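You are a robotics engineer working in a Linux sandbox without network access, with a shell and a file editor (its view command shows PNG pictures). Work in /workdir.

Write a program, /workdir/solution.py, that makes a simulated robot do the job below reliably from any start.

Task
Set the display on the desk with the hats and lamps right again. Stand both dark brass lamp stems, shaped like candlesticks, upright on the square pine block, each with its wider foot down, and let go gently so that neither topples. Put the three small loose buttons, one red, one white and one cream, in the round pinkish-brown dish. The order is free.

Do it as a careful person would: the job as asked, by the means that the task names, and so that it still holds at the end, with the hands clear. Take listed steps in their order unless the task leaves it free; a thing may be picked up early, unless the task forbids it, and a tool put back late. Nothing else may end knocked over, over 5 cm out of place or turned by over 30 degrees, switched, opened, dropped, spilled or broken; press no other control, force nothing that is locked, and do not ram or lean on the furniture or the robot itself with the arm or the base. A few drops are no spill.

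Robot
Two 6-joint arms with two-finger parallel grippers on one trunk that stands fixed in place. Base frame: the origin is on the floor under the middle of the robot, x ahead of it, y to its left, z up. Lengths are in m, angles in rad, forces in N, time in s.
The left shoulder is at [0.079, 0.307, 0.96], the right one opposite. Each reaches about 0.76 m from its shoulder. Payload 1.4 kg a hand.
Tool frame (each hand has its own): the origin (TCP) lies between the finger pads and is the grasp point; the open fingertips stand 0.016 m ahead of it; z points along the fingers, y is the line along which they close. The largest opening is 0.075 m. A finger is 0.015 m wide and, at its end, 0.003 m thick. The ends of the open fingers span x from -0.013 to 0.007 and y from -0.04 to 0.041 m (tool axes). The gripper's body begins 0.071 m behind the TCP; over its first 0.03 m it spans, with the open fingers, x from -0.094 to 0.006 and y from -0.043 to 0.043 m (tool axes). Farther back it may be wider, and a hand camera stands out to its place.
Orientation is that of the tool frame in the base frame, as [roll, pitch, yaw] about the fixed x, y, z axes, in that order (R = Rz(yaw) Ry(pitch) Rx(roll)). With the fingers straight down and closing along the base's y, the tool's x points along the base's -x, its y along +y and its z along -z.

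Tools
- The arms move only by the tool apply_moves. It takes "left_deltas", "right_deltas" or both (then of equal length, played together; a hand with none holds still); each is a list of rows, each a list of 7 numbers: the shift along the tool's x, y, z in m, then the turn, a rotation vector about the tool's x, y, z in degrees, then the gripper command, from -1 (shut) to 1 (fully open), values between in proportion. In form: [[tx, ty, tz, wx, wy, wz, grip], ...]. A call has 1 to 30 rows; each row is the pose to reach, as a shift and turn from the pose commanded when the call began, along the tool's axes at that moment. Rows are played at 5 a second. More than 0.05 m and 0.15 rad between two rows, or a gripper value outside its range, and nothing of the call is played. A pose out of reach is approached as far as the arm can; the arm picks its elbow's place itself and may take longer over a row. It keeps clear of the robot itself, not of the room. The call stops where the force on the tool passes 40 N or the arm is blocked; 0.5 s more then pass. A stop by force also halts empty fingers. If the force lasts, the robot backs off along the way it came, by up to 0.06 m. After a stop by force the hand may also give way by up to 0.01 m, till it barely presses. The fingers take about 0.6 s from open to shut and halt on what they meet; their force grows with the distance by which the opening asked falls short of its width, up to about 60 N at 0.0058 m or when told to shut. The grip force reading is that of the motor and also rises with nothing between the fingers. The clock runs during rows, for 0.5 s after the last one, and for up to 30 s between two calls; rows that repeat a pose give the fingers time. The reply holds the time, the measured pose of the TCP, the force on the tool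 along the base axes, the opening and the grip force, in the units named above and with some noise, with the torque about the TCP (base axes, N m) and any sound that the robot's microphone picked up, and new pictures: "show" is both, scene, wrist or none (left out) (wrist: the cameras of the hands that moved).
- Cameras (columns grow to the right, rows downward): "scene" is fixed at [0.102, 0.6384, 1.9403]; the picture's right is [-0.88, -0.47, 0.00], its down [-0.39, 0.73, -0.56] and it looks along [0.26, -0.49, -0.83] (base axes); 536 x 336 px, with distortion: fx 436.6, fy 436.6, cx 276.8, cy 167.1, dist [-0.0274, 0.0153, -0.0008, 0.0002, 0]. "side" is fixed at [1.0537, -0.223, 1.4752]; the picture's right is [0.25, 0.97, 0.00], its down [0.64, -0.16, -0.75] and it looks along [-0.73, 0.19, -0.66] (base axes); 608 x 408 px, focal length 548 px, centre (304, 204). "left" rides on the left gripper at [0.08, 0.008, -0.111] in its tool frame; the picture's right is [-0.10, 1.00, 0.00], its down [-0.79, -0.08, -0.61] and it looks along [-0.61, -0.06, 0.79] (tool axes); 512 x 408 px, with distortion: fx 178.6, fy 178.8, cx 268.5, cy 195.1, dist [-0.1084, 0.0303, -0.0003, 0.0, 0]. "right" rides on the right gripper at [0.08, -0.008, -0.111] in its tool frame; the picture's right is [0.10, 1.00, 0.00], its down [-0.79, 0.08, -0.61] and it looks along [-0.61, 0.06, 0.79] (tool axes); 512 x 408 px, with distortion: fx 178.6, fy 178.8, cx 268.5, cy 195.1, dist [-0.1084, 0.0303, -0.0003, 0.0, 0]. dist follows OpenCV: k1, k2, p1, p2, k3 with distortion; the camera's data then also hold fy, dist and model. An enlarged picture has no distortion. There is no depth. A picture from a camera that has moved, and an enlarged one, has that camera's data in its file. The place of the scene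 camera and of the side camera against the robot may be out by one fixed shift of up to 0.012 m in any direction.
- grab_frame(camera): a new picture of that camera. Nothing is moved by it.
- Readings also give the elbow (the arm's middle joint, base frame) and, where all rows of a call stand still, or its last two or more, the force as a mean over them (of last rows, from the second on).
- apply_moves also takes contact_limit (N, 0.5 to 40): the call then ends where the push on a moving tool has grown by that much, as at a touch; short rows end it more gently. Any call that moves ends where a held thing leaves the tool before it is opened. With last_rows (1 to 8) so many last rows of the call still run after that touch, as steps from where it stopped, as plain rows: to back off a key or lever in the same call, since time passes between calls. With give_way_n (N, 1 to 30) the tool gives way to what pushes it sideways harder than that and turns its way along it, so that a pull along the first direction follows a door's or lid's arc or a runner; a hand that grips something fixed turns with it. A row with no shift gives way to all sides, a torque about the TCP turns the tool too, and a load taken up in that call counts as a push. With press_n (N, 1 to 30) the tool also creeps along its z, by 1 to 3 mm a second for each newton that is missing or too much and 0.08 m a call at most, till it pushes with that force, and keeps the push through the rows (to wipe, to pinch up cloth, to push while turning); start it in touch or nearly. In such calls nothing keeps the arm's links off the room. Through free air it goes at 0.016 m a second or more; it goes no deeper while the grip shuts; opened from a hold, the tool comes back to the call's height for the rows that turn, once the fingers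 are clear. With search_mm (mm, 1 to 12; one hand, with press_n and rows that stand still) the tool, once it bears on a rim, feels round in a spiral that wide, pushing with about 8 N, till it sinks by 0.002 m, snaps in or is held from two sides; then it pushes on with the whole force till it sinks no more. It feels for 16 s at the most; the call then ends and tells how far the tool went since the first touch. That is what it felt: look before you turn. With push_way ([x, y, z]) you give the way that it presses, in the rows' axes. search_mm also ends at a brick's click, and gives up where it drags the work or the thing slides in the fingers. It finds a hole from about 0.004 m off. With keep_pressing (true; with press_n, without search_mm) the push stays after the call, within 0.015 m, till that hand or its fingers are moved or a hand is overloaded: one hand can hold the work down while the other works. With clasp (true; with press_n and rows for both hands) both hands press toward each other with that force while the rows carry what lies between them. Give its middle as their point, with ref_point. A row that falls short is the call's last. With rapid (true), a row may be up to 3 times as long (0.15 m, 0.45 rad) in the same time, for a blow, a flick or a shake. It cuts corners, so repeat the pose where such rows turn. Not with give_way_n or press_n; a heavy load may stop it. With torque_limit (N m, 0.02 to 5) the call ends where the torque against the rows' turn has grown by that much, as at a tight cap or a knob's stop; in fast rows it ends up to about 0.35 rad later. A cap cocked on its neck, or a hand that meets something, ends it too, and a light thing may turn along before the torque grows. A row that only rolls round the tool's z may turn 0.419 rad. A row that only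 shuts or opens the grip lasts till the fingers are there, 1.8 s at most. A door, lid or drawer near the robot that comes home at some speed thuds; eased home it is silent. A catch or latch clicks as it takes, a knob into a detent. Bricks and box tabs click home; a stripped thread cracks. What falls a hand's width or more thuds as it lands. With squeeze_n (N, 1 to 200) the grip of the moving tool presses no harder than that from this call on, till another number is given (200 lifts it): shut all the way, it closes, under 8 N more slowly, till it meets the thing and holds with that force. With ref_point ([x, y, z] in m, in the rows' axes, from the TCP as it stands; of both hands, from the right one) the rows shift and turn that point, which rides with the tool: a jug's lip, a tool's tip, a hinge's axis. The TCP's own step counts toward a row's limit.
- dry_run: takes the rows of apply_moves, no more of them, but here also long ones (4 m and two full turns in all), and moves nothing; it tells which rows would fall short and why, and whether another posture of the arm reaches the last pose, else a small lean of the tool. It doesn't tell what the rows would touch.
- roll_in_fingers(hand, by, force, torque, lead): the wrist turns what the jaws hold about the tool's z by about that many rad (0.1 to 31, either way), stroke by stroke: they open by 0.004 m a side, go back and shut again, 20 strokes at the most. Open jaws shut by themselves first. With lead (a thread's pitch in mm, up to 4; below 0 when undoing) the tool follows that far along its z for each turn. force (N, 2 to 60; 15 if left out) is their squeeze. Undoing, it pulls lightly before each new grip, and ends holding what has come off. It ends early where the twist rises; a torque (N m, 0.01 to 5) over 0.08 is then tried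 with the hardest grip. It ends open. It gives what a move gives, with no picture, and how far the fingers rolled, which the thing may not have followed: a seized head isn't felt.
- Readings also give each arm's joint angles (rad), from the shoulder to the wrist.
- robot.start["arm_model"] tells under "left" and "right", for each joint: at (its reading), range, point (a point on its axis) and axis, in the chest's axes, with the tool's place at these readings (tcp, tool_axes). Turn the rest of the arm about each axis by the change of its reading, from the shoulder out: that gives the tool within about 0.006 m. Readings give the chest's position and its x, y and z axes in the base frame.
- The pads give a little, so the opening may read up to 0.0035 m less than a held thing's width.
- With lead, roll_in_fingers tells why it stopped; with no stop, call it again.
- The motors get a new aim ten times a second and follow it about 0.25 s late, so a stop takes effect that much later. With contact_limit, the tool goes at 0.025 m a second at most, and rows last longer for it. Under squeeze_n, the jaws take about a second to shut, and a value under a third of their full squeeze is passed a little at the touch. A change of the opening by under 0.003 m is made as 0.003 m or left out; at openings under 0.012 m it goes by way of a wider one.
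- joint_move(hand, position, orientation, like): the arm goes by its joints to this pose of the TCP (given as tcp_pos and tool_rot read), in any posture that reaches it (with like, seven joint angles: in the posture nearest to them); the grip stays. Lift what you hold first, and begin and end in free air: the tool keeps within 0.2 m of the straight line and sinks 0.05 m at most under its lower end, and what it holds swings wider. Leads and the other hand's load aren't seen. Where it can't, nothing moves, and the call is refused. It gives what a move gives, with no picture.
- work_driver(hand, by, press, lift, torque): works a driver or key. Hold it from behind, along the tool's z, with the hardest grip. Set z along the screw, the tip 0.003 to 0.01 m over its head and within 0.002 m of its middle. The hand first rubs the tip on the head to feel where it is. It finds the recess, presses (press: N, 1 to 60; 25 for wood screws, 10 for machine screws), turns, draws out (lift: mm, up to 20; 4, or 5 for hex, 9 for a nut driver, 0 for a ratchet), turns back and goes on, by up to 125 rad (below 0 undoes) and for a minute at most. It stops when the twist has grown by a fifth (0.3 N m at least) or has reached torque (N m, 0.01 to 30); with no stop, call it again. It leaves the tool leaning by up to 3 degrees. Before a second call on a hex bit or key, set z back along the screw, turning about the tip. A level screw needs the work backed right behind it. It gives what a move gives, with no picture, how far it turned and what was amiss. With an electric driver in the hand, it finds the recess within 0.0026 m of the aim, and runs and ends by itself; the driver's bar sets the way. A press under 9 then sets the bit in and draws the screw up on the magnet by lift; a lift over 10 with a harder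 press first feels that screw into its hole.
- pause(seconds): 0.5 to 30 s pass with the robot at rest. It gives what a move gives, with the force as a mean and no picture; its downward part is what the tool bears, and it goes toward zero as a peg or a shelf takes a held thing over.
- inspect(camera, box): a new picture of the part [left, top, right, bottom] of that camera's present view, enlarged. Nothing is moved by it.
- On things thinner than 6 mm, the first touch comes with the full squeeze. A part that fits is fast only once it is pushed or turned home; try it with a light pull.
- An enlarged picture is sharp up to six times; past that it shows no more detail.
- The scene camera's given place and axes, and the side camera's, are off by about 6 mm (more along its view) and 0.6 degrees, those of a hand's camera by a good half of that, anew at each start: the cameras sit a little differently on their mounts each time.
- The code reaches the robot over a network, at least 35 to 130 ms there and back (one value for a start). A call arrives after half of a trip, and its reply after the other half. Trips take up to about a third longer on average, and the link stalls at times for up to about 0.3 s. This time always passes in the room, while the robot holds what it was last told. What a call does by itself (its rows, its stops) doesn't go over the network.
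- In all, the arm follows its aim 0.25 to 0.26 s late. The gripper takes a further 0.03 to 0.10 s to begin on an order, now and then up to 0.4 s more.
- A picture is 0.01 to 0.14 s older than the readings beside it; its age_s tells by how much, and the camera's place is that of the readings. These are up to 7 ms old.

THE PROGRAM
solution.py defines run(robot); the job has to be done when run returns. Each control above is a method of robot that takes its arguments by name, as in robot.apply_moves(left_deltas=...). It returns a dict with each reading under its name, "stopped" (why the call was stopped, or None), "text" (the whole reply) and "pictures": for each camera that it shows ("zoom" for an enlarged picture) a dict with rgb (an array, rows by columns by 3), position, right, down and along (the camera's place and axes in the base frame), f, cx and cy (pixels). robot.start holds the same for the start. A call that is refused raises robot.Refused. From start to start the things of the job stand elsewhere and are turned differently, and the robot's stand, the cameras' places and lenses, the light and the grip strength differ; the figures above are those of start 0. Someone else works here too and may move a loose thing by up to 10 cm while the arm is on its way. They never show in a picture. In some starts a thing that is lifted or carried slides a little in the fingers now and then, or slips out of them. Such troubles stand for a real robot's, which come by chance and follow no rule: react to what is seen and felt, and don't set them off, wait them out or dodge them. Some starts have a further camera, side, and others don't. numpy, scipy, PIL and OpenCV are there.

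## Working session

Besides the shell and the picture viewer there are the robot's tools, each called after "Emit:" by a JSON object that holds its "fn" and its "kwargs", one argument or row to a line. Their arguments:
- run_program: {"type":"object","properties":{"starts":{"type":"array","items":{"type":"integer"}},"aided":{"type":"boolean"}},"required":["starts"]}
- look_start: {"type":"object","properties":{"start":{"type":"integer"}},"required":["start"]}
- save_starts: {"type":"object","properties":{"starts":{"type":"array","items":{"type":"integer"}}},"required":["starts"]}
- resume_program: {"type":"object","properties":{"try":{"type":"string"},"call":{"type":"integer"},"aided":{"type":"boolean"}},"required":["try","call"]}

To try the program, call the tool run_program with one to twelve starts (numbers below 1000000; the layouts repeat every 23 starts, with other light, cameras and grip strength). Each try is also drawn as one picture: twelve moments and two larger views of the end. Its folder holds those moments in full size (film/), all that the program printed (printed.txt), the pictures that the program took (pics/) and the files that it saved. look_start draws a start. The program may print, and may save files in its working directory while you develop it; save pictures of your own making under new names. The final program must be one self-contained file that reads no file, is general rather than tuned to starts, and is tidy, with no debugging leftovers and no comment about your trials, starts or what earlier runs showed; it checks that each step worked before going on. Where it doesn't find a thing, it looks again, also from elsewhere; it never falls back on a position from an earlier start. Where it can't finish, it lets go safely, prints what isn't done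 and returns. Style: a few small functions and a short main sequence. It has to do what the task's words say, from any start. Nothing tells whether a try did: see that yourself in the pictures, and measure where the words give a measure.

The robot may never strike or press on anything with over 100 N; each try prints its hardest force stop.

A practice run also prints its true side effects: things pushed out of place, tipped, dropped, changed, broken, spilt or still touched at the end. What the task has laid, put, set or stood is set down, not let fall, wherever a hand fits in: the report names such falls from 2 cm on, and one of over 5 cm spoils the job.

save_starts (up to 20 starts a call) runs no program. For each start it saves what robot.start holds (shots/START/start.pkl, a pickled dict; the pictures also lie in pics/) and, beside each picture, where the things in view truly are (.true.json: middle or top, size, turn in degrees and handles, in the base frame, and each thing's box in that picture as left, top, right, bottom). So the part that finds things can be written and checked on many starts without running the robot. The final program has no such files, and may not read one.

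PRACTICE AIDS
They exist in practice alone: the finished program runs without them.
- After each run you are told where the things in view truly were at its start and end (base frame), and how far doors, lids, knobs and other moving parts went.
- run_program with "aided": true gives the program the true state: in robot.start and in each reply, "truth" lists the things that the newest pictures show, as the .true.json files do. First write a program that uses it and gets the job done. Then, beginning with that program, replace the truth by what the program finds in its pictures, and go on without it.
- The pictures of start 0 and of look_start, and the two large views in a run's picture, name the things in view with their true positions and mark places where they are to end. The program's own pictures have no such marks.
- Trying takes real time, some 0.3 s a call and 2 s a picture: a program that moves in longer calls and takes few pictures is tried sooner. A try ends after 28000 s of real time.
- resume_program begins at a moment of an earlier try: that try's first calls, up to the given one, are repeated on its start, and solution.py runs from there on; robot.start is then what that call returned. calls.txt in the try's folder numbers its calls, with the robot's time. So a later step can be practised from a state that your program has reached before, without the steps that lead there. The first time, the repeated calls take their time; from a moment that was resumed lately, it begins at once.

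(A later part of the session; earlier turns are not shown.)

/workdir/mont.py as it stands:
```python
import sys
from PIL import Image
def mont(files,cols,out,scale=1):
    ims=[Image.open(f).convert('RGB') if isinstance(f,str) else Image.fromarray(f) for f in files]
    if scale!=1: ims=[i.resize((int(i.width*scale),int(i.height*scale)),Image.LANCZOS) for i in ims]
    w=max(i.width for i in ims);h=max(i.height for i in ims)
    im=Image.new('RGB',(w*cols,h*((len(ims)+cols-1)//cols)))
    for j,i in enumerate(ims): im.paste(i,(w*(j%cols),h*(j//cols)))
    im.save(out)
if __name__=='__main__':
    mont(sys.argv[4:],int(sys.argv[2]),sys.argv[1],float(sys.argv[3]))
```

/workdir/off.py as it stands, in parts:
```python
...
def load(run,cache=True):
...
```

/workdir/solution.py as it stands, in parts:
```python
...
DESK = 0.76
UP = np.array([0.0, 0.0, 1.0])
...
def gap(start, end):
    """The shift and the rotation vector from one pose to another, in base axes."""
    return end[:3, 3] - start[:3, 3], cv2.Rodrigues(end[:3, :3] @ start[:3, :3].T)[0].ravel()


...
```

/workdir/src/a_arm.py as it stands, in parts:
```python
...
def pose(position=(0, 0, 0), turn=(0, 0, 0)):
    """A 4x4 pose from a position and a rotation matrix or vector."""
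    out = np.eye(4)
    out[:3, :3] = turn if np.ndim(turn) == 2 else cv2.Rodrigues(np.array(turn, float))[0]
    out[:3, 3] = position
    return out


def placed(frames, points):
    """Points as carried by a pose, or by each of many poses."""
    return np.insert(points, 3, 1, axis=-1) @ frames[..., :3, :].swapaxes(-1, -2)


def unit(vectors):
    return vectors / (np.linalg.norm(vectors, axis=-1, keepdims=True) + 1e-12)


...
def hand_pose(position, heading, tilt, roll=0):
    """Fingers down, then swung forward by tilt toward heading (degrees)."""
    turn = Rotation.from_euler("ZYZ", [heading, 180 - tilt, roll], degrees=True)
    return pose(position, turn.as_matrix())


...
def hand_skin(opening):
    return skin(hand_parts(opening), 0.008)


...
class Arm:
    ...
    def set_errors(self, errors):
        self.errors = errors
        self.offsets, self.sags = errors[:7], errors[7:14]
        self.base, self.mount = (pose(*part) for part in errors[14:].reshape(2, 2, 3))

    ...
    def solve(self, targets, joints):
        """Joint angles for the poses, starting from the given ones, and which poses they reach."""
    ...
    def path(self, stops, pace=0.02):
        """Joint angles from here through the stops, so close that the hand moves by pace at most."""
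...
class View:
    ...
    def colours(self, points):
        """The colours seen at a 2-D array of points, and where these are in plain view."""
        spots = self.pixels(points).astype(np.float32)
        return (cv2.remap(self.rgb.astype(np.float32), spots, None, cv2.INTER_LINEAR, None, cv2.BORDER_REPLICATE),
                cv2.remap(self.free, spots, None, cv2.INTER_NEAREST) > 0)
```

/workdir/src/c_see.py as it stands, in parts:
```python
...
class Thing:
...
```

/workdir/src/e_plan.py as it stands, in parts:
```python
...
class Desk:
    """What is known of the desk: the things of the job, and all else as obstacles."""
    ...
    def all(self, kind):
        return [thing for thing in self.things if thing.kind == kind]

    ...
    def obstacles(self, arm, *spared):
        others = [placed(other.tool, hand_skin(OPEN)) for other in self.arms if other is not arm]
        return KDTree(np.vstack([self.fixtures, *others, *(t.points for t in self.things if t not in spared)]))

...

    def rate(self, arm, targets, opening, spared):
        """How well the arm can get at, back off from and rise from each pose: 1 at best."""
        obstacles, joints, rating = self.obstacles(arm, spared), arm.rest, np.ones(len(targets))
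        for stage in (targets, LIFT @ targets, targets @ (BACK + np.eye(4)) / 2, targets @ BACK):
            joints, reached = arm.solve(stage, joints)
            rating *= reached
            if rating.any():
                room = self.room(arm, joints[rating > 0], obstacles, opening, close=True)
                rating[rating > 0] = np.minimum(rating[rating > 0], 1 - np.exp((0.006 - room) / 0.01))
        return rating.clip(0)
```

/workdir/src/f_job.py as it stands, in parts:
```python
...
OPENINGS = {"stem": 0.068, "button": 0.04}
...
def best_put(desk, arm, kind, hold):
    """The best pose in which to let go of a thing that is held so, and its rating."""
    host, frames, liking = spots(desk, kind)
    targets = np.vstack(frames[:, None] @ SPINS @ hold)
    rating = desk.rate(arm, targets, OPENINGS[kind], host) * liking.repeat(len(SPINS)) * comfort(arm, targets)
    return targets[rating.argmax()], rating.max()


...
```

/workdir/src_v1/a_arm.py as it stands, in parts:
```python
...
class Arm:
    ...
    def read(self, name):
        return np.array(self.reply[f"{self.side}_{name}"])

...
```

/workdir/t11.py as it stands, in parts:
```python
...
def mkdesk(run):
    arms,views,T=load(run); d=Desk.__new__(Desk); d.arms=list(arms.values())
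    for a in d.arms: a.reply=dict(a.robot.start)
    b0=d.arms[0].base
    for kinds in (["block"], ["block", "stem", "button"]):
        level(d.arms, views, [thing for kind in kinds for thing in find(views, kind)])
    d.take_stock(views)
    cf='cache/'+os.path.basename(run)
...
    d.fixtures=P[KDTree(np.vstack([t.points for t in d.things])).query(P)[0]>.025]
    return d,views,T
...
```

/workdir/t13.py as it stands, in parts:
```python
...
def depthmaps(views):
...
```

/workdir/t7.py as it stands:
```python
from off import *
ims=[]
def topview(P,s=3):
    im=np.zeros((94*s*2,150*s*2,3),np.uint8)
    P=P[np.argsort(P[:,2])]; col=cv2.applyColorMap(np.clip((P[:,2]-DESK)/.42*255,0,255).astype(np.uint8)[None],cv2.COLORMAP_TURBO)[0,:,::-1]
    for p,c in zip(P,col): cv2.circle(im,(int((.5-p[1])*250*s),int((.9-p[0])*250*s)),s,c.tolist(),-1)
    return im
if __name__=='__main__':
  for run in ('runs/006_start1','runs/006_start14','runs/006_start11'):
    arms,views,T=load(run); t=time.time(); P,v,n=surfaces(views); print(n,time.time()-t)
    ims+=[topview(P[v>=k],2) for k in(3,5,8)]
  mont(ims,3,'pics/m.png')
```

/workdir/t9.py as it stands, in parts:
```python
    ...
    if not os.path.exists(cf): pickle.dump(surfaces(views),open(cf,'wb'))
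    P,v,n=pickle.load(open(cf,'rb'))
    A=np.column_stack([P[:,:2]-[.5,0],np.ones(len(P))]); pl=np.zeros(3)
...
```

View /workdir/pics/m.png

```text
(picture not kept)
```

```bash
cd /workdir
cat > src/d_map.py <<'E'


def depth_maps(views):
    """A camera pose and a depth picture (0 where unknown) for each good stereo pair."""
    matcher = cv2.StereoSGBM_create(0, 160, 5, 300, 2400, disp12MaxDiff=1, uniquenessRatio=8,
                                    speckleWindowSize=100, speckleRange=2, mode=cv2.STEREO_SGBM_MODE_HH)
    columns, rows = np.meshgrid(np.arange(620), np.arange(400))
    rays = np.dstack([columns, rows, np.ones(rows.shape)]) @ np.linalg.inv(STEREO_LENS).T
    for pair in itertools.permutations(views, 2):
        origin, base = pair[0].camera[:3, 3], gap(pair[0].camera, pair[1].camera)[0]
        down = np.cross(unit([0.55, -0.1, DESK + 0.1] - origin), unit(base))
        if 0.04 < np.linalg.norm(base) < 0.18 and np.linalg.norm(down) > 0.7:
            camera = pose(origin, unit(np.array([base, down, np.cross(base, down)])).T)
            (one, seen), (other, also) = (view.colours(placed(camera, rays)) for view in pair)
            shift = matcher.compute(*(np.sqrt(255 * image).astype(np.uint8) for image in (one, other))) / 16
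            seen &= (shift > 1) & np.take_along_axis(also, (columns - 1 - shift).astype(int).clip(0), 1)
            yield camera, np.float32(seen * STEREO_LENS[0, 0] * np.linalg.norm(base) / shift.clip(1))


STEREO_LENS = np.array([[200, 0, 360], [0, 200, 200], [0, 0, 1]])


def solids(views, cell=0.006):
    """Points above the desk that many depth pictures find filled and few see through."""
    grid = np.stack(np.mgrid[0.2:0.86:cell, -0.62:0.46:cell, DESK + 0.02:1.22:cell], axis=-1)
    flat, filled, free = np.float32(grid.reshape(len(grid), -1, 3)), 0, 0
    for camera, depths in depth_maps(views):
        local = cv2.transform(flat, STEREO_LENS @ np.linalg.inv(camera)[:3])
        seen = cv2.remap(depths, local[..., :2] / local[..., 2:].clip(1e-3), None, cv2.INTER_NEAREST)
        beyond = np.where(seen > 0, seen - local[..., 2], -1)
        filled, free = filled + (np.abs(beyond + 0.012) < 0.012), free + (beyond > 0)
    share = ndimage.gaussian_filter((filled / (filled + free + 4)).reshape(grid.shape[:3]), 0.7)
    lumps = ndimage.label(share > 0.33)[0]
    return grid[(lumps > 0) & (np.bincount(lumps.ravel())[lumps] > 60)]
E
python - <<'E'
s=open('t11.py').read()
a=s.index("    P,v,n=pickle"); b=s.index("    d.fixtures")
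s=s[:a]+'''    cf='cache/'+os.path.basename(run)
    if not os.path.exists(cf+'_solid.pkl'):
        t=time.time(); pickle.dump(solids(views),open(cf+'_solid.pkl','wb')); print('solids',time.time()-t)
    P=pickle.load(open(cf+'_solid.pkl','rb'))
'''+s[b:]
open('t11.py','w').write(s)
E
rm cache/*_maps.pkl cache/*_cloud.pkl
(OMP_NUM_THREADS=1 timeout 570 python t11.py 0 > o1.txt 2>&1 & OMP_NUM_THREADS=1 timeout 570 python t11.py 1 > o2.txt 2>&1; wait; cat o1.txt o2.txt | sed 's/\[3 z1... r50\]//'); python mont.py pics/m.png 1 1 pics/m0.png pics/m1.png
```

```text
solids 30.41322660446167
runs/006_start0 ['block', 'dish', 'stem', 'stem', 'button', 'button', 'button']
   stem [0.58 0.15] left (-20, 50) [0.99] 3s [22 z0.99 r38] put [0.04 0.  ] (-34, 50) 0.99 [9 z0.91 r30]4
   stem [ 0.46 -0.21] left (-70, 50) [0.99] 3s [17 z0.97 r32] put [-0.04 -0.  ] (-24, 50) 0.83 [15 z0.91 r31]4
   button [ 0.6  -0.19] right (10, 20) [0.99] 1s [23 z1.00 r29][17 z1.02 r50] put [ 0.05 -0.13] (40, 20) 0.97 [9 z0.83 r26]3
   button [ 0.57 -0.33] right (0, 10) [0.99] 2s [12 z0.86 r50] put [ 0.03 -0.12] (120, 10) 0.0 [28 z0.82 r13]2
   button [ 0.53 -0.21] right (10, 40) [0.96] 2s [26 z0.87 r29] put [ 0.03 -0.14] (-110, 40) 0.0   !! button [ 0.53 -0.21] no clear way
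solids 29.55973720550537
runs/006_start11 ['block', 'dish', 'stem', 'stem', 'button', 'button', 'button']
   stem [0.66 0.  ] left (-30, 50) [0.99] 4s [3 z0.99 r50][24 z0.99 r39] put [0.04 0.  ] (-43, 50) 0.99 [11 z0.91 r35]5
   stem [ 0.42 -0.31] left (-70, 70) [0.76] 3s [3 z0.99 r50][22 z0.93 r23] put [-0.04 -0.  ] (-43, 70) 0.83 [15 z0.91 r35]8
   button [ 0.54 -0.3 ] right (50, 10) [0.98] 2s [25 z1.00 r47][17 z0.99 r50] put [ 0.05 -0.13] (0, 10) 0.98 [12 z0.83 r26]4
   button [ 0.52 -0.41] right (-10, 10) [0.99] 2s [12 z0.86 r50] put [ 0.03 -0.12] (110, 10) 0.0 [28 z0.82 r16]3
   button [ 0.56 -0.26] right (40, 40) [0.94] 2s [18 z0.86 r38] put [ 0.03 -0.14] (-80, 40) 0.0 [33 z0.83 r1]8
solids 33.22229886054993
runs/006_start15 ['block', 'dish', 'stem', 'stem', 'button', 'button', 'button']
   stem [0.54 0.01] left (-30, 50) [0.99] 4s [23 z0.99 r36] put [0.04 0.  ] (-44, 50) 0.99 [8 z0.92 r33]5
   stem [ 0.54 -0.28] right (0, 60) [0.98] 3s [26 z1.00 r34][19 z0.99 r49] put [-0.04 -0.  ] (36, 60) 0.83 [16 z0.93 r32]10
   button [ 0.46 -0.3 ] right (-10, 0) [0.97] 3s [18 z0.91 r33] put [ 0.05 -0.13] (10, 0) 0.99 [8 z0.83 r27]7
   button [ 0.52 -0.33] right (0, 10) [0.99] 2s [9 z0.86 r50] put [ 0.03 -0.12] (120, 10) 0.0 [28 z0.82 r14]3
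   button [ 0.5  -0.42] right (-20, 40) [0.96] 2s [33 z0.86 r30] put [ 0.03 -0.14] (-140, 40) 0.0 [19 z0.89 r34]3
solids 33.37944746017456
runs/006_start4 ['block', 'dish', 'stem', 'stem', 'button', 'button', 'button']
   stem [0.6  0.14] left (-20, 50) [0.99] 4s [23 z1.01 r39] put [0.04 0.  ] (-33, 50) 0.99 [11 z0.91 r30]5
   stem [ 0.54 -0.19] left (-20, 60) [0.88] 4s [21 z1.00 r34] put [-0.04 -0.  ] (-33, 60) 0.83 [18 z0.92 r33]12
   button [ 0.47 -0.23] right (30, 10) [0.97] 3s [24 z1.02 r36][12 z0.99 r50] put [ 0.06 -0.13] (0, 10) 0.98 [9 z0.83 r26]4
   button [ 0.41 -0.2 ] right (-30, 10) [0.97] 3s [9 z0.86 r50] put [ 0.04 -0.12] (90, 10) 0.0 [28 z0.83 r25]5
   button [ 0.45 -0.27] right (0, 40) [0.96] 2s [22 z0.86 r44] put [ 0.04 -0.14] (-120, 40) 0.0 [23 z0.91 r1]19
solids 30.697643995285034
runs/006_start1 ['block', 'dish', 'stem', 'stem', 'button', 'button', 'button']
   stem [0.49 0.13] right (0, 50) [0.99] 5s [3 z0.99 r50][27 z1.01 r39] put [0.04 0.  ] (36, 50) 0.99 [10 z0.91 r26]12
   stem [ 0.39 -0.17] right (20, 50) [0.99] 5s [3 z0.99 r50][17 z0.95 r35] put [-0.04 -0.  ] (26, 50) 0.82 [12 z0.91 r31]7
   button [ 0.5  -0.31] right (0, 0) [0.99] 3s [3 z0.99 r50][35 z0.97 r32] put [ 0.05 -0.13] (-10, 0) 0.97 [13 z0.83 r27]8
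   button [ 0.52 -0.18] right (20, 10) [0.99] 3s [3 z0.99 r50][9 z0.86 r50] put [ 0.03 -0.11] (140, 10) 0.0 [28 z0.83 r26]5
   button [ 0.57 -0.15] right (20, 40) [0.96] 2s [3 z0.99 r50][29 z0.86 r30] put [ 0.03 -0.14] (-100, 40) 0.0 [41 z1.03 r2]24
solids 29.632140398025513
runs/006_start14 ['block', 'dish', 'stem', 'stem', 'button', 'button', 'button']
   stem [0.63 0.19] left (-40, 50) [0.97] 2s [24 z1.00 r39] put [0.04 0.  ] (-13, 50) 0.99 [10 z0.91 r28]4
   stem [ 0.5  -0.11] left (-50, 50) [0.99] 4s [15 z0.94 r30] put [-0.04 -0.  ] (-13, 50) 0.83 [16 z0.91 r30]5
  !! button [ 0.59 -0.21] no room to take the button
   button [ 0.55 -0.14] right (20, 30) [0.96] 2s [21 z1.01 r28][17 z0.99 r43] put [ 0.05 -0.13] (50, 30) 0.98 [10 z0.83 r26]3
   button [ 0.6  -0.09] right (20, 30) [0.99] 1s [9 z0.85 r50] put [ 0.03 -0.12] (140, 30) 0.0 [29 z0.83 r27]4
solids 32.65178894996643
runs/006_start21 ['block', 'dish', 'stem', 'stem', 'button', 'button', 'button']
   stem [0.59 0.16] left (-20, 50) [0.99] 3s [22 z0.99 r38] put [0.04 0.01] (-26, 50) 0.99 [8 z0.92 r34]4
   stem [ 0.41 -0.24] left (-80, 70) [0.75] 3s [19 z0.96 r26] put [-0.04 -0.01] (-26, 70) 0.83 [20 z0.92 r20]26
   button [ 0.58 -0.21] right (20, 20) [0.99] 2s [25 z1.00 r44][16 z0.99 r50] put [-0.01 -0.19] (20, 20) 0.99 [8 z0.83 r26]3
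   button [ 0.47 -0.27] right (0, 10) [0.99] 2s [9 z0.86 r50] put [-0.03 -0.18] (120, 10) 0.0 [28 z0.83 r26]4
   button [ 0.54 -0.23] right (10, 40) [0.96] 2s [27 z0.86 r42] put [-0.03 -0.2 ] (-110, 40) 0.0 [24 z0.84 r9]3
solids 34.73493719100952
runs/006_start7 ['block', 'dish', 'stem', 'stem', 'button', 'button', 'button']
   stem [0.51 0.07] right (0, 50) [0.98] 5s [26 z0.99 r30] put [ 0.04 -0.  ] (34, 50) 0.99 [10 z0.91 r18]8
   stem [ 0.41 -0.21] right (10, 50) [0.99] 3s [17 z0.95 r35] put [-0.04  0.  ] (24, 50) 0.83 [13 z0.91 r31]5
   button [ 0.51 -0.35] right (-10, 10) [0.99] 2s [27 z0.98 r30] put [ 0.1  -0.18] (10, 10) 0.99 [10 z0.83 r26]9
   button [ 0.5  -0.28] right (70, 20) [0.92] 3s [15 z0.86 r50] put [ 0.08 -0.17] (-170, 20) 0.0 [40 z0.84 r24]6
   button [ 0.46 -0.3 ] right (0, 40) [0.96] 2s [24 z0.92 r50] put [ 0.08 -0.2 ] (-120, 40) 0.0 [24 z0.87 r0]40
```

View /workdir/pics/m.png

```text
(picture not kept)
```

```bash
cd /workdir; cat > t15.py <<'E'
from t11 import *
cell=.006
grid = np.stack(np.mgrid[0.2:0.86:cell, -0.62:0.46:cell, DESK + 0.02:1.22:cell], axis=-1)
flat=np.float32(grid.reshape(len(grid), -1, 3))
arms,views,T=load('runs/006_start0')
for camera,depths in itertools.islice(depth_maps(views),2):
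    M=STEREO_LENS @ np.linalg.inv(camera)[:3]
    a=cv2.transform(flat,M); b=placed(np.linalg.inv(camera),flat)@STEREO_LENS.T
    print(np.abs(a-b).max(),(depths>0).mean(),np.median(depths[depths>0]))
    m=a[..., :2] / a[..., 2:].clip(1e-3)
    s=cv2.remap(depths,m,None,cv2.INTER_NEAREST); s2=ndimage.map_coordinates(depths,[m[...,1],m[...,0]],order=0)
    print(m.dtype,(s!=s2).mean(),(s>0).mean())
    import t13
    print(camera)
cam,b,sh=t13.depthmaps(views[:4])[0];print(cam,(sh>0).mean(),np.median(200*b/sh[sh>0]))
E
OMP_NUM_THREADS=1 python t15.py
```

```text
3.323913415442803e-05 0.14051209677419355 1.3055879
float32 1.9792519792519793e-05 0.1293168168168168
[[ 0.18  0.69  0.7   0.23]
 [ 0.92 -0.36  0.12 -0.25]
 [ 0.34  0.63 -0.7   1.13]
 [ 0.    0.    0.    1.  ]]
3.4265445265191374e-05 0.2590403225806452 0.781243
float32 8.599508599508599e-05 0.14294772044772044
[[-0.29  0.44  0.85  0.23]
 [ 0.88  0.46  0.07 -0.25]
 [-0.37  0.77 -0.52  1.13]
 [ 0.    0.    0.    1.  ]]Traceback (most recent call last):
  File "/workdir/t15.py", line 15, in <module>
    cam,b,sh=t13.depthmaps(views[:4])[0];print(cam,(sh>0).mean(),np.median(200*b/sh[sh>0]))
             ~~~~~~~~~~~~~~~~~~~~~~~~^^^
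IndexError: list index out of range
```

```bash
cd /workdir; cat > t15.py <<'E'
from t11 import *
cell=.006
grid = np.stack(np.mgrid[0.2:0.86:cell, -0.62:0.46:cell, DESK + 0.02:1.22:cell], axis=-1)
arms,views,T=load('runs/006_start0')
flat, filled, free = np.float32(grid.reshape(len(grid), -1, 3)), 0, 0
n=0
for camera, depths in depth_maps(views):
        local = cv2.transform(flat, STEREO_LENS @ np.linalg.inv(camera)[:3])
        seen = cv2.remap(depths, local[..., :2] / local[..., 2:].clip(1e-3), None, cv2.INTER_NEAREST)
        beyond = np.where(seen > 0, seen - local[..., 2], -1)
        filled, free = filled + (np.abs(beyond + 0.012) < 0.012), free + (beyond > 0); n+=1
print(n,filled.dtype,filled.max(),free.dtype,free.max())
r=(filled / (filled + free + 4)).reshape(grid.shape[:3]); print(r.max(),(r>.33).sum())
share = ndimage.gaussian_filter(r, 0.7); print(share.max(),(share>.33).sum())
lumps = ndimage.label(share > 0.33)[0]; print(np.sort(np.bincount(lumps.ravel()))[::-1][:20])
print(len(grid[(lumps > 0) & (np.bincount(lumps.ravel())[lumps] > 60)]), len(pickle.load(open('cache/006_start0_solid.pkl','rb'))))
print(len(solids(views)))
E
OMP_NUM_THREADS=1 python t15.py
```

```text
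173 int64 13 int64 160
0.4444444444444444 232
0.3660873688808932 16
[1465184       9       4       2       1]
0 0
0
```

```bash
cd /workdir; python - <<'E'
s=open('src/d_map.py').read()
s=s.replace('''            camera = pose(origin, unit(np.array([base, down, np.cross(base, down)])).T)
            (one, seen), (other, also) = (view.colours(placed(camera, rays)) for view in pair)
''','''            axes = unit(np.array([base, down, np.cross(base, down)]))
            (one, seen), (other, also) = (view.colours(view.camera[:3, 3] + rays @ axes) for view in pair)
''').replace("yield camera, np","yield pose(origin, axes.T), np")
open('src/d_map.py','w').write(s)
s=open('src/e_plan.py').read()
s=s.replace("self.obstacles(arm, spared), arm.rest","self.obstacles(arm, *spared), arm.rest").replace("def rate(self, arm, targets, opening, spared)","def rate(self, arm, targets, opening, *spared)")
open('src/e_plan.py','w').write(s)
s=open('src/f_job.py').read()
s=s.replace("desk.rate(arm, targets, OPENINGS[kind], host)",'desk.rate(arm, targets, OPENINGS[kind], host, *desk.all("button"))')
open('src/f_job.py','w').write(s)
E
rm cache/*_solid.pkl
(OMP_NUM_THREADS=1 timeout 570 python t11.py 0 > o1.txt 2>&1 & OMP_NUM_THREADS=1 timeout 570 python t11.py 1 > o2.txt 2>&1; wait; cat o1.txt o2.txt | grep -v solids | sed 's/\[3 z.... r50\]//; s/\[.block.*//'); python mont.py pics/m.png 1 .8 pics/m0.png pics/m1.png
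```

```text
runs/006_start0 
   stem [0.58 0.15] left (20, 50) [0.93] 3s [23 z0.98 r38] put [0.04 0.  ] (-34, 50) 0.99 [14 z0.91 r19]5
   stem [ 0.46 -0.21] left (-70, 50) [0.99] 4s [17 z0.97 r32] put [-0.04 -0.  ] (-24, 50) 0.83 [15 z0.91 r22]6
   button [ 0.6  -0.19] right (-20, 30) [0.95] 3s [23 z1.00 r29][18 z1.02 r50] put [ 0.05 -0.13] (40, 30) 0.97 [15 z0.83 r26]4
  !! button [ 0.57 -0.33] no room to take the button
   button [ 0.53 -0.21] right (10, 10) [0.98] 3s [10 z0.85 r38] put [ 0.03 -0.12] (-30, 10) 0.88 [10 z0.83 r26]4
runs/006_start11 
   stem [0.66 0.  ] left (-30, 50) [0.37] 4s [24 z0.99 r39] put [0.04 0.  ] (-43, 50) 0.99 [12 z0.91 r14]5
   stem [ 0.42 -0.31] left (-70, 70) [0.76] 4s [22 z0.93 r23] put [-0.04 -0.  ] (-43, 70) 0.83 [15 z0.91 r22]12
   button [ 0.54 -0.3 ] right (70, 0) [0.91] 4s [25 z1.00 r47][17 z0.99 r40] put [ 0.05 -0.13] (-40, 0) 0.92 [24 z0.83 r27]6
   button [ 0.52 -0.41] right (100, -30) [0.56] 1s [33 z0.86 r26] put [ 0.03 -0.12] (-70, -30) 0.83 [41 z0.90 r25]15
   button [ 0.56 -0.26] right (40, 10) [0.84] 4s [28 z0.86 r32] put [ 0.03 -0.14] (-20, 10) 0.97 [15 z0.83 r26]8
runs/006_start15 
   stem [0.54 0.01] right (0, 50) [0.86] 4s [21 z0.99 r30] put [0.04 0.  ] (26, 50) 0.99 [6 z0.91 r16]7
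   stem [ 0.54 -0.28] right (-30, 60) [0.83] 3s [16 z0.92 r31] put [-0.04 -0.  ] (36, 60) 0.83 [16 z0.92 r26]7
   button [ 0.46 -0.3 ] right (-10, 20) [0.9] 4s [15 z0.90 r31] put [ 0.05 -0.13] (30, 20) 0.95 [10 z0.84 r26]7
   button [ 0.52 -0.33] right (10, 40) [0.32] 2s [9 z0.86 r21] put [ 0.03 -0.12] (100, 40) 0.8 [23 z0.83 r21]10
  !! button [ 0.5  -0.42] no room to take the button
runs/006_start4 
   stem [0.6  0.14] left (10, 50) [0.96] 5s [24 z1.01 r31] put [0.04 0.  ] (-33, 50) 0.99 [11 z0.91 r24]7
   stem [ 0.54 -0.19] left (-30, 60) [0.72] 3s [22 z1.02 r30] put [-0.04 -0.  ] (-33, 60) 0.83 [17 z0.92 r21]8
   button [ 0.47 -0.23] right (20, 30) [0.9] 5s [24 z1.02 r36][14 z0.99 r32] put [ 0.06 -0.13] (50, 30) 0.97 [9 z0.83 r26]7
   button [ 0.41 -0.2 ] right (-30, 0) [0.96] 5s [21 z0.86 r47] put [ 0.04 -0.12] (-30, 0) 0.89 [7 z0.83 r27]6
   button [ 0.45 -0.27] right (30, 0) [0.72] 5s [15 z0.86 r19] put [ 0.04 -0.14] (30, 0) 0.91 [10 z0.85 r19]8
runs/006_start1 
   stem [0.49 0.13] right (40, 50) [0.9] 6s [23 z0.99 r32] put [0.04 0.  ] (36, 50) 0.99 [6 z0.91 r18]9
   stem [ 0.39 -0.17] right (20, 50) [0.99] 5s [17 z0.95 r34] put [-0.04 -0.  ] (26, 50) 0.82 [12 z0.91 r31]7
  !! button [ 0.5  -0.31] no room to take the button
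   button [ 0.52 -0.18] right (50, 0) [0.93] 3s [25 z0.98 r31] put [ 0.05 -0.13] (-40, 0) 0.9 [22 z0.83 r27]8
   button [ 0.57 -0.15] right (-40, 30) [0.75] 3s [9 z0.86 r39] put [ 0.03 -0.11] (120, 30) 0.83 [39 z0.83 r26]7
runs/006_start14 
   stem [0.63 0.19] left (20, 50) [0.88] 2s [27 z1.01 r31] put [0.04 0.  ] (-13, 50) 0.99 [9 z0.91 r18]4
   stem [ 0.5  -0.11] left (-50, 50) [0.99] 4s [15 z0.94 r30] put [-0.04 -0.  ] (-13, 50) 0.83 [16 z0.91 r30]6
  !! button [ 0.59 -0.21] no room to take the button
   button [ 0.55 -0.14] right (140, -30) [0.82] 2s [21 z1.01 r28][33 z0.99 r50] put [ 0.05 -0.13] (-90, -30) 0.73 [54 z0.90 r25]36
   button [ 0.6  -0.09] right (-10, 30) [0.97] 2s [23 z0.85 r27] put [ 0.03 -0.12] (50, 30) 0.66 [15 z0.84 r26]4
runs/006_start21 
   stem [0.59 0.16] left (10, 50) [0.96] 4s [22 z0.99 r32] put [0.04 0.01] (-26, 50) 0.99 [10 z0.91 r18]5
   stem [ 0.41 -0.24] left (-80, 70) [0.75] 4s [19 z0.96 r26] put [-0.04 -0.01] (-26, 70) 0.83 [20 z0.92 r20]28
   button [ 0.58 -0.21] right (-20, 30) [0.75] 3s [25 z1.00 r44][15 z0.99 r50] put [-0.01 -0.19] (20, 30) 0.99 [10 z0.83 r26]4
   button [ 0.47 -0.27] right (20, 0) [0.91] 4s [9 z0.86 r26] put [-0.03 -0.18] (80, 0) 0.94 [15 z0.83 r27]6
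   button [ 0.54 -0.23] right (100, 10) [0.96] 3s [9 z0.86 r35] put [-0.03 -0.2 ] (30, 10) 0.98 [17 z0.83 r26]5
runs/006_start7 
   stem [0.51 0.07] right (10, 50) [0.89] 5s [25 z0.99 r34] put [ 0.04 -0.  ] (34, 50) 0.99 [6 z0.91 r14]9
   stem [ 0.41 -0.21] right (10, 50) [0.99] 4s [17 z0.95 r34] put [-0.04  0.  ] (24, 50) 0.83 [13 z0.91 r31]7
   button [ 0.51 -0.35] right (110, -20) [0.28] 2s [28 z0.91 r19] put [ 0.1  -0.18] (120, -20) 0.81 [10 z0.83 r20]7
   button [ 0.5  -0.28] right (-20, 10) [0.74] 3s [33 z0.86 r33] put [ 0.08 -0.17] (-40, 10) 0.94 [8 z0.83 r26]4
   button [ 0.46 -0.3 ] right (10, -10) [0.75] 3s [12 z0.86 r28] put [ 0.08 -0.2 ] (110, -10) 0.87 [23 z0.84 r24]6
```

View /workdir/pics/m.png

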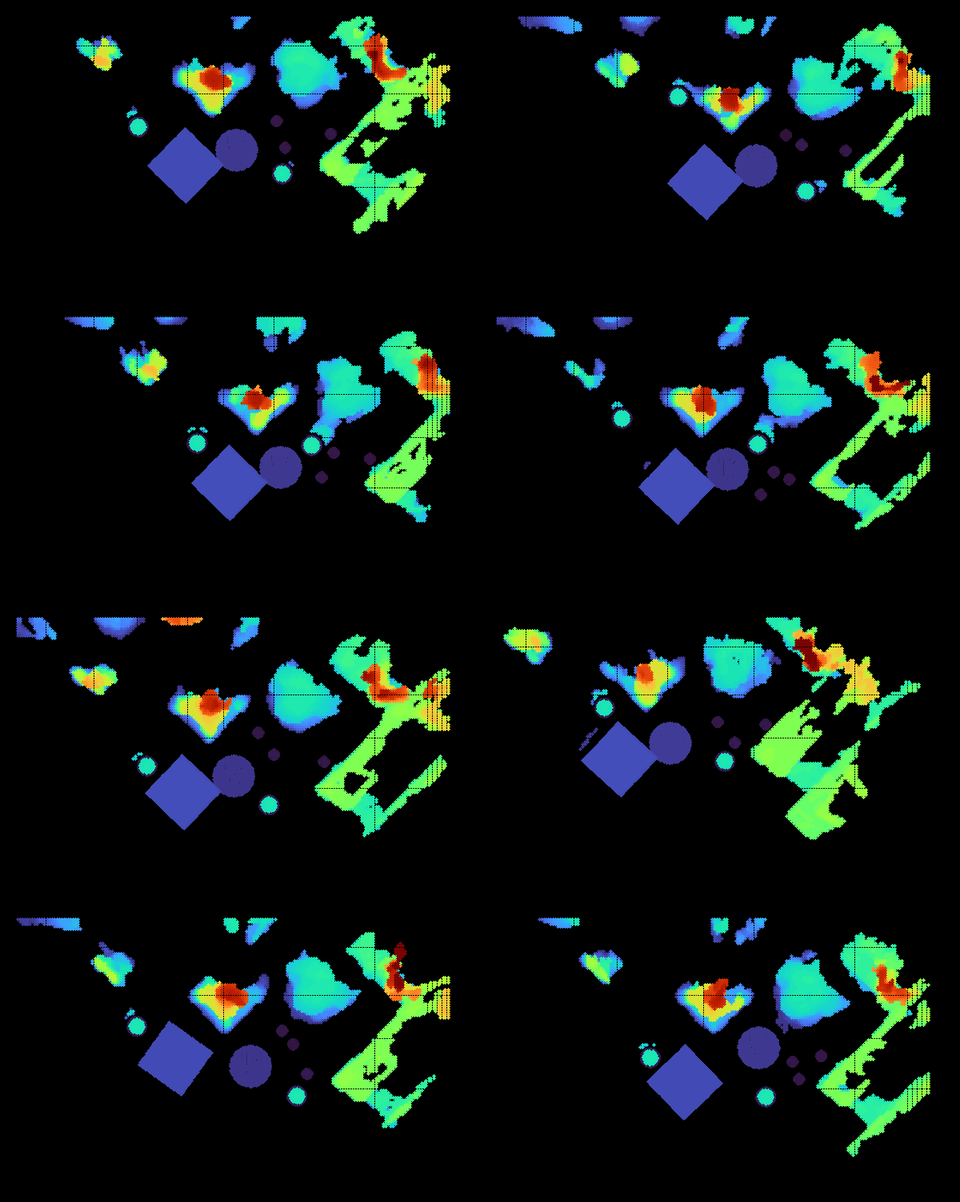

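```bash
cd /workdir; cat > t16.py <<'E'
from t11 import *
ims=[]
for n in (15,14):
    d,views,T=mkdesk(f'runs/006_start{n}'); b=min(d.all('button'),key=lambda t:t.frame[1,3]); c=b.frame[:3,3]
    pickle.dump((d.fixtures,[(t.kind,t.frame) for t in d.things]),open(f'cache/w{n}.pkl','wb'))
    for i in (2,5,6):
        v=views[i]; z=unit(c+[0,0,.08]-v.camera[:3,3]); x=unit(np.cross(z,UP)); y=np.cross(z,x)
        u,w=np.meshgrid(np.linspace(-.5,.5,400),np.linspace(-.5,.5,400))
        ims.append((np.sqrt(v.colours(v.camera[:3,3]+z+u[...,None]*x+w[...,None]*y)[0]*255)).astype(np.uint8))
    P=(d.fixtures-c)@Rotation.from_euler('z',-45,degrees=True).as_matrix()
    im=np.zeros((400,400,3),np.uint8)
    for k in range(0,400,50): im[k]=60; im[:,k]=60
    for lo,hi,col in((-.15,-.04,(255,0,0)),(.04,.12,(0,0,255)),(-.04,.04,(0,255,0))):
        for p in P[(P[:,0]>lo)&(P[:,0]<hi)]: cv2.circle(im,(int(200-p[1]*1000),int(350-p[2]*1000)),1,col,-1)
    cv2.circle(im,(200,350),5,(255,255,255),-1); ims.append(im)
mont(ims,4,'pics/m.png')
E
OMP_NUM_THREADS=1 python t16.py
```

```text
(no output)
```

View /workdir/pics/m.png

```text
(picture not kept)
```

```bash
cd /workdir; cat > t17.py <<'E'
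from t11 import *
def quick(n):
    run=f'runs/006_start{n}'; cf=f'cache/q{n}.pkl'
    if not os.path.exists(cf):
        d,views,T=mkdesk(run); pickle.dump((d.fixtures,[(t.kind,t.frame) for t in d.things],[(a.errors,a.base) for a in d.arms],d.arms[0].robot.start),open(cf,'wb'))
    fx,th,ar,start=pickle.load(open(cf,'rb'))
    class R: pass
    R.start=start; d=Desk(R); d.fixtures=fx; d.things=[Thing(*t) for t in th]
    for a,(e,b) in zip(d.arms,ar): a.set_errors(e); a.base=b; a.reply=dict(start)
    return d
if __name__=='__main__':
  for n in map(int,sys.argv[1:]):
    d=quick(n); b=min(d.all('button'),key=lambda t:t.frame[1,3]); d.things=[t for t in d.things if t.kind in('dish','block')]
    print(n,b.frame[:2,3])
    for tilt in (-40,-35,-30,-20,30,40,45,50):
        o=f'{tilt:4d} '
        for arm in d.arms:
            hold=hand_pose([0,0,0],0,tilt)@pose([-np.clip(tilt / 3000, -0.006, 0.006) + 0.001, 0, -0.016])
            tg=pose(b.frame[:3,3])@SPINS@hold; j,ok=arm.solve(tg,arm.rest); tree=d.obstacles(arm)
            r=tree.query(placed(tg,hand_skin(.04)))[0].min(1)
            o+=''.join(str(min(9,int(x*200))) if k else '.' for x,k in zip(r,ok))+'  '
        print(o,''.join(str(min(9,int(x*200))) for x in r))
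E
(OMP_NUM_THREADS=1 python t17.py 0 15 > o1.txt 2>&1 & OMP_NUM_THREADS=1 python t17.py 1 14 > o2.txt 2>&1; wait; cat o1.txt o2.txt)
```

```text
0 [ 0.57 -0.33]
 -40 ..........100...........000.........  ....................................   000000001410000000000000000000123100
 -35 .........210............000.........  ....................................   000000001210000000000000000000002100
 -30 .........111............000.........  ....................................   000000000111000000000000000000002000
 -20 .........000............000.........  ....................................   000000000000000000000000000000001000
  30 0000000000.................000000000  ....................................   000000000000000000000000000000000000
  40 000000000..................000000000  ....................................   000000000000000000000000000000000000
  45 000000000..................000000000  ....................................   000000000000000000000000000000000000
  50 000000000...................00000000  ....................................   000000000000000000000000000000000000
15 [ 0.5  -0.42]
 -40 .......00023..........00000.........  ....................................   000000000023332000000000000000122200
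 -35 .......00022..........00000.........  ....................................   000000000022221000000000000000001200
 -30 .......00011..........00000.........  ....................................   000000000011221000000000000000000100
 -20 ......00000............00000........  ....................................   000000000000100000000000000000000000
  30 0000000000..............000000000000  ....................................   000000000000000000000000000000000000
  40 000000000................00000000000  ....................................   000000000000000000000000000000000000
  45 000000000................00000000000  ....................................   000000000000000000000000000000000000
  50 00000000..................0000000000  ....................................   000000000000000000000000000000000000
1 [ 0.5  -0.31]
 -40 ........34333...........00000.......  ....................................   000000003433331000000000000000122000
 -35 ........22222...........00000.......  ....................................   000000002222221000000000000000002000
 -30 .......000012...........000000......  ....................................   000000000001210000000000000000001000
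 -20 ......0000000...........0000000.....  ....................................   000000000000000000000000000000000000
  30 00000000000...............0000000000  ....................................   000000000000000000000000000000000000
  40 0000000000................0000000000  ....................................   000000000000000000000000000000000000
  45 0000000000.................000000000  ....................................   000000000000000000000000100000000000
  50 0000000000.................000000000  ....................................   000000000000000000000000110000000000
14 [ 0.59 -0.21]
 -40 ...........210...........00.........  ....................................   000000002322100000000000000000011100
 -35 ...........000...........00.........  ....................................   000000001100000000000000000110011100
 -30 ...........000...........001........  ....................................   000000000000000000000000000112100000
 -20 .........................000........  ....................................   000000000100000000000000000000110000
  30 0000000000...................0000000  ....................................   000000000000000000000000000000000000
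  40 0000000000...................0000000  ....................................   000000000000000000000000000000000000
  45 0000000000...................0000000  ....................................   000000000000000000000000000000000000
  50 0000000000...................0000000  ....................................   000000000000000110000000000000000000
```

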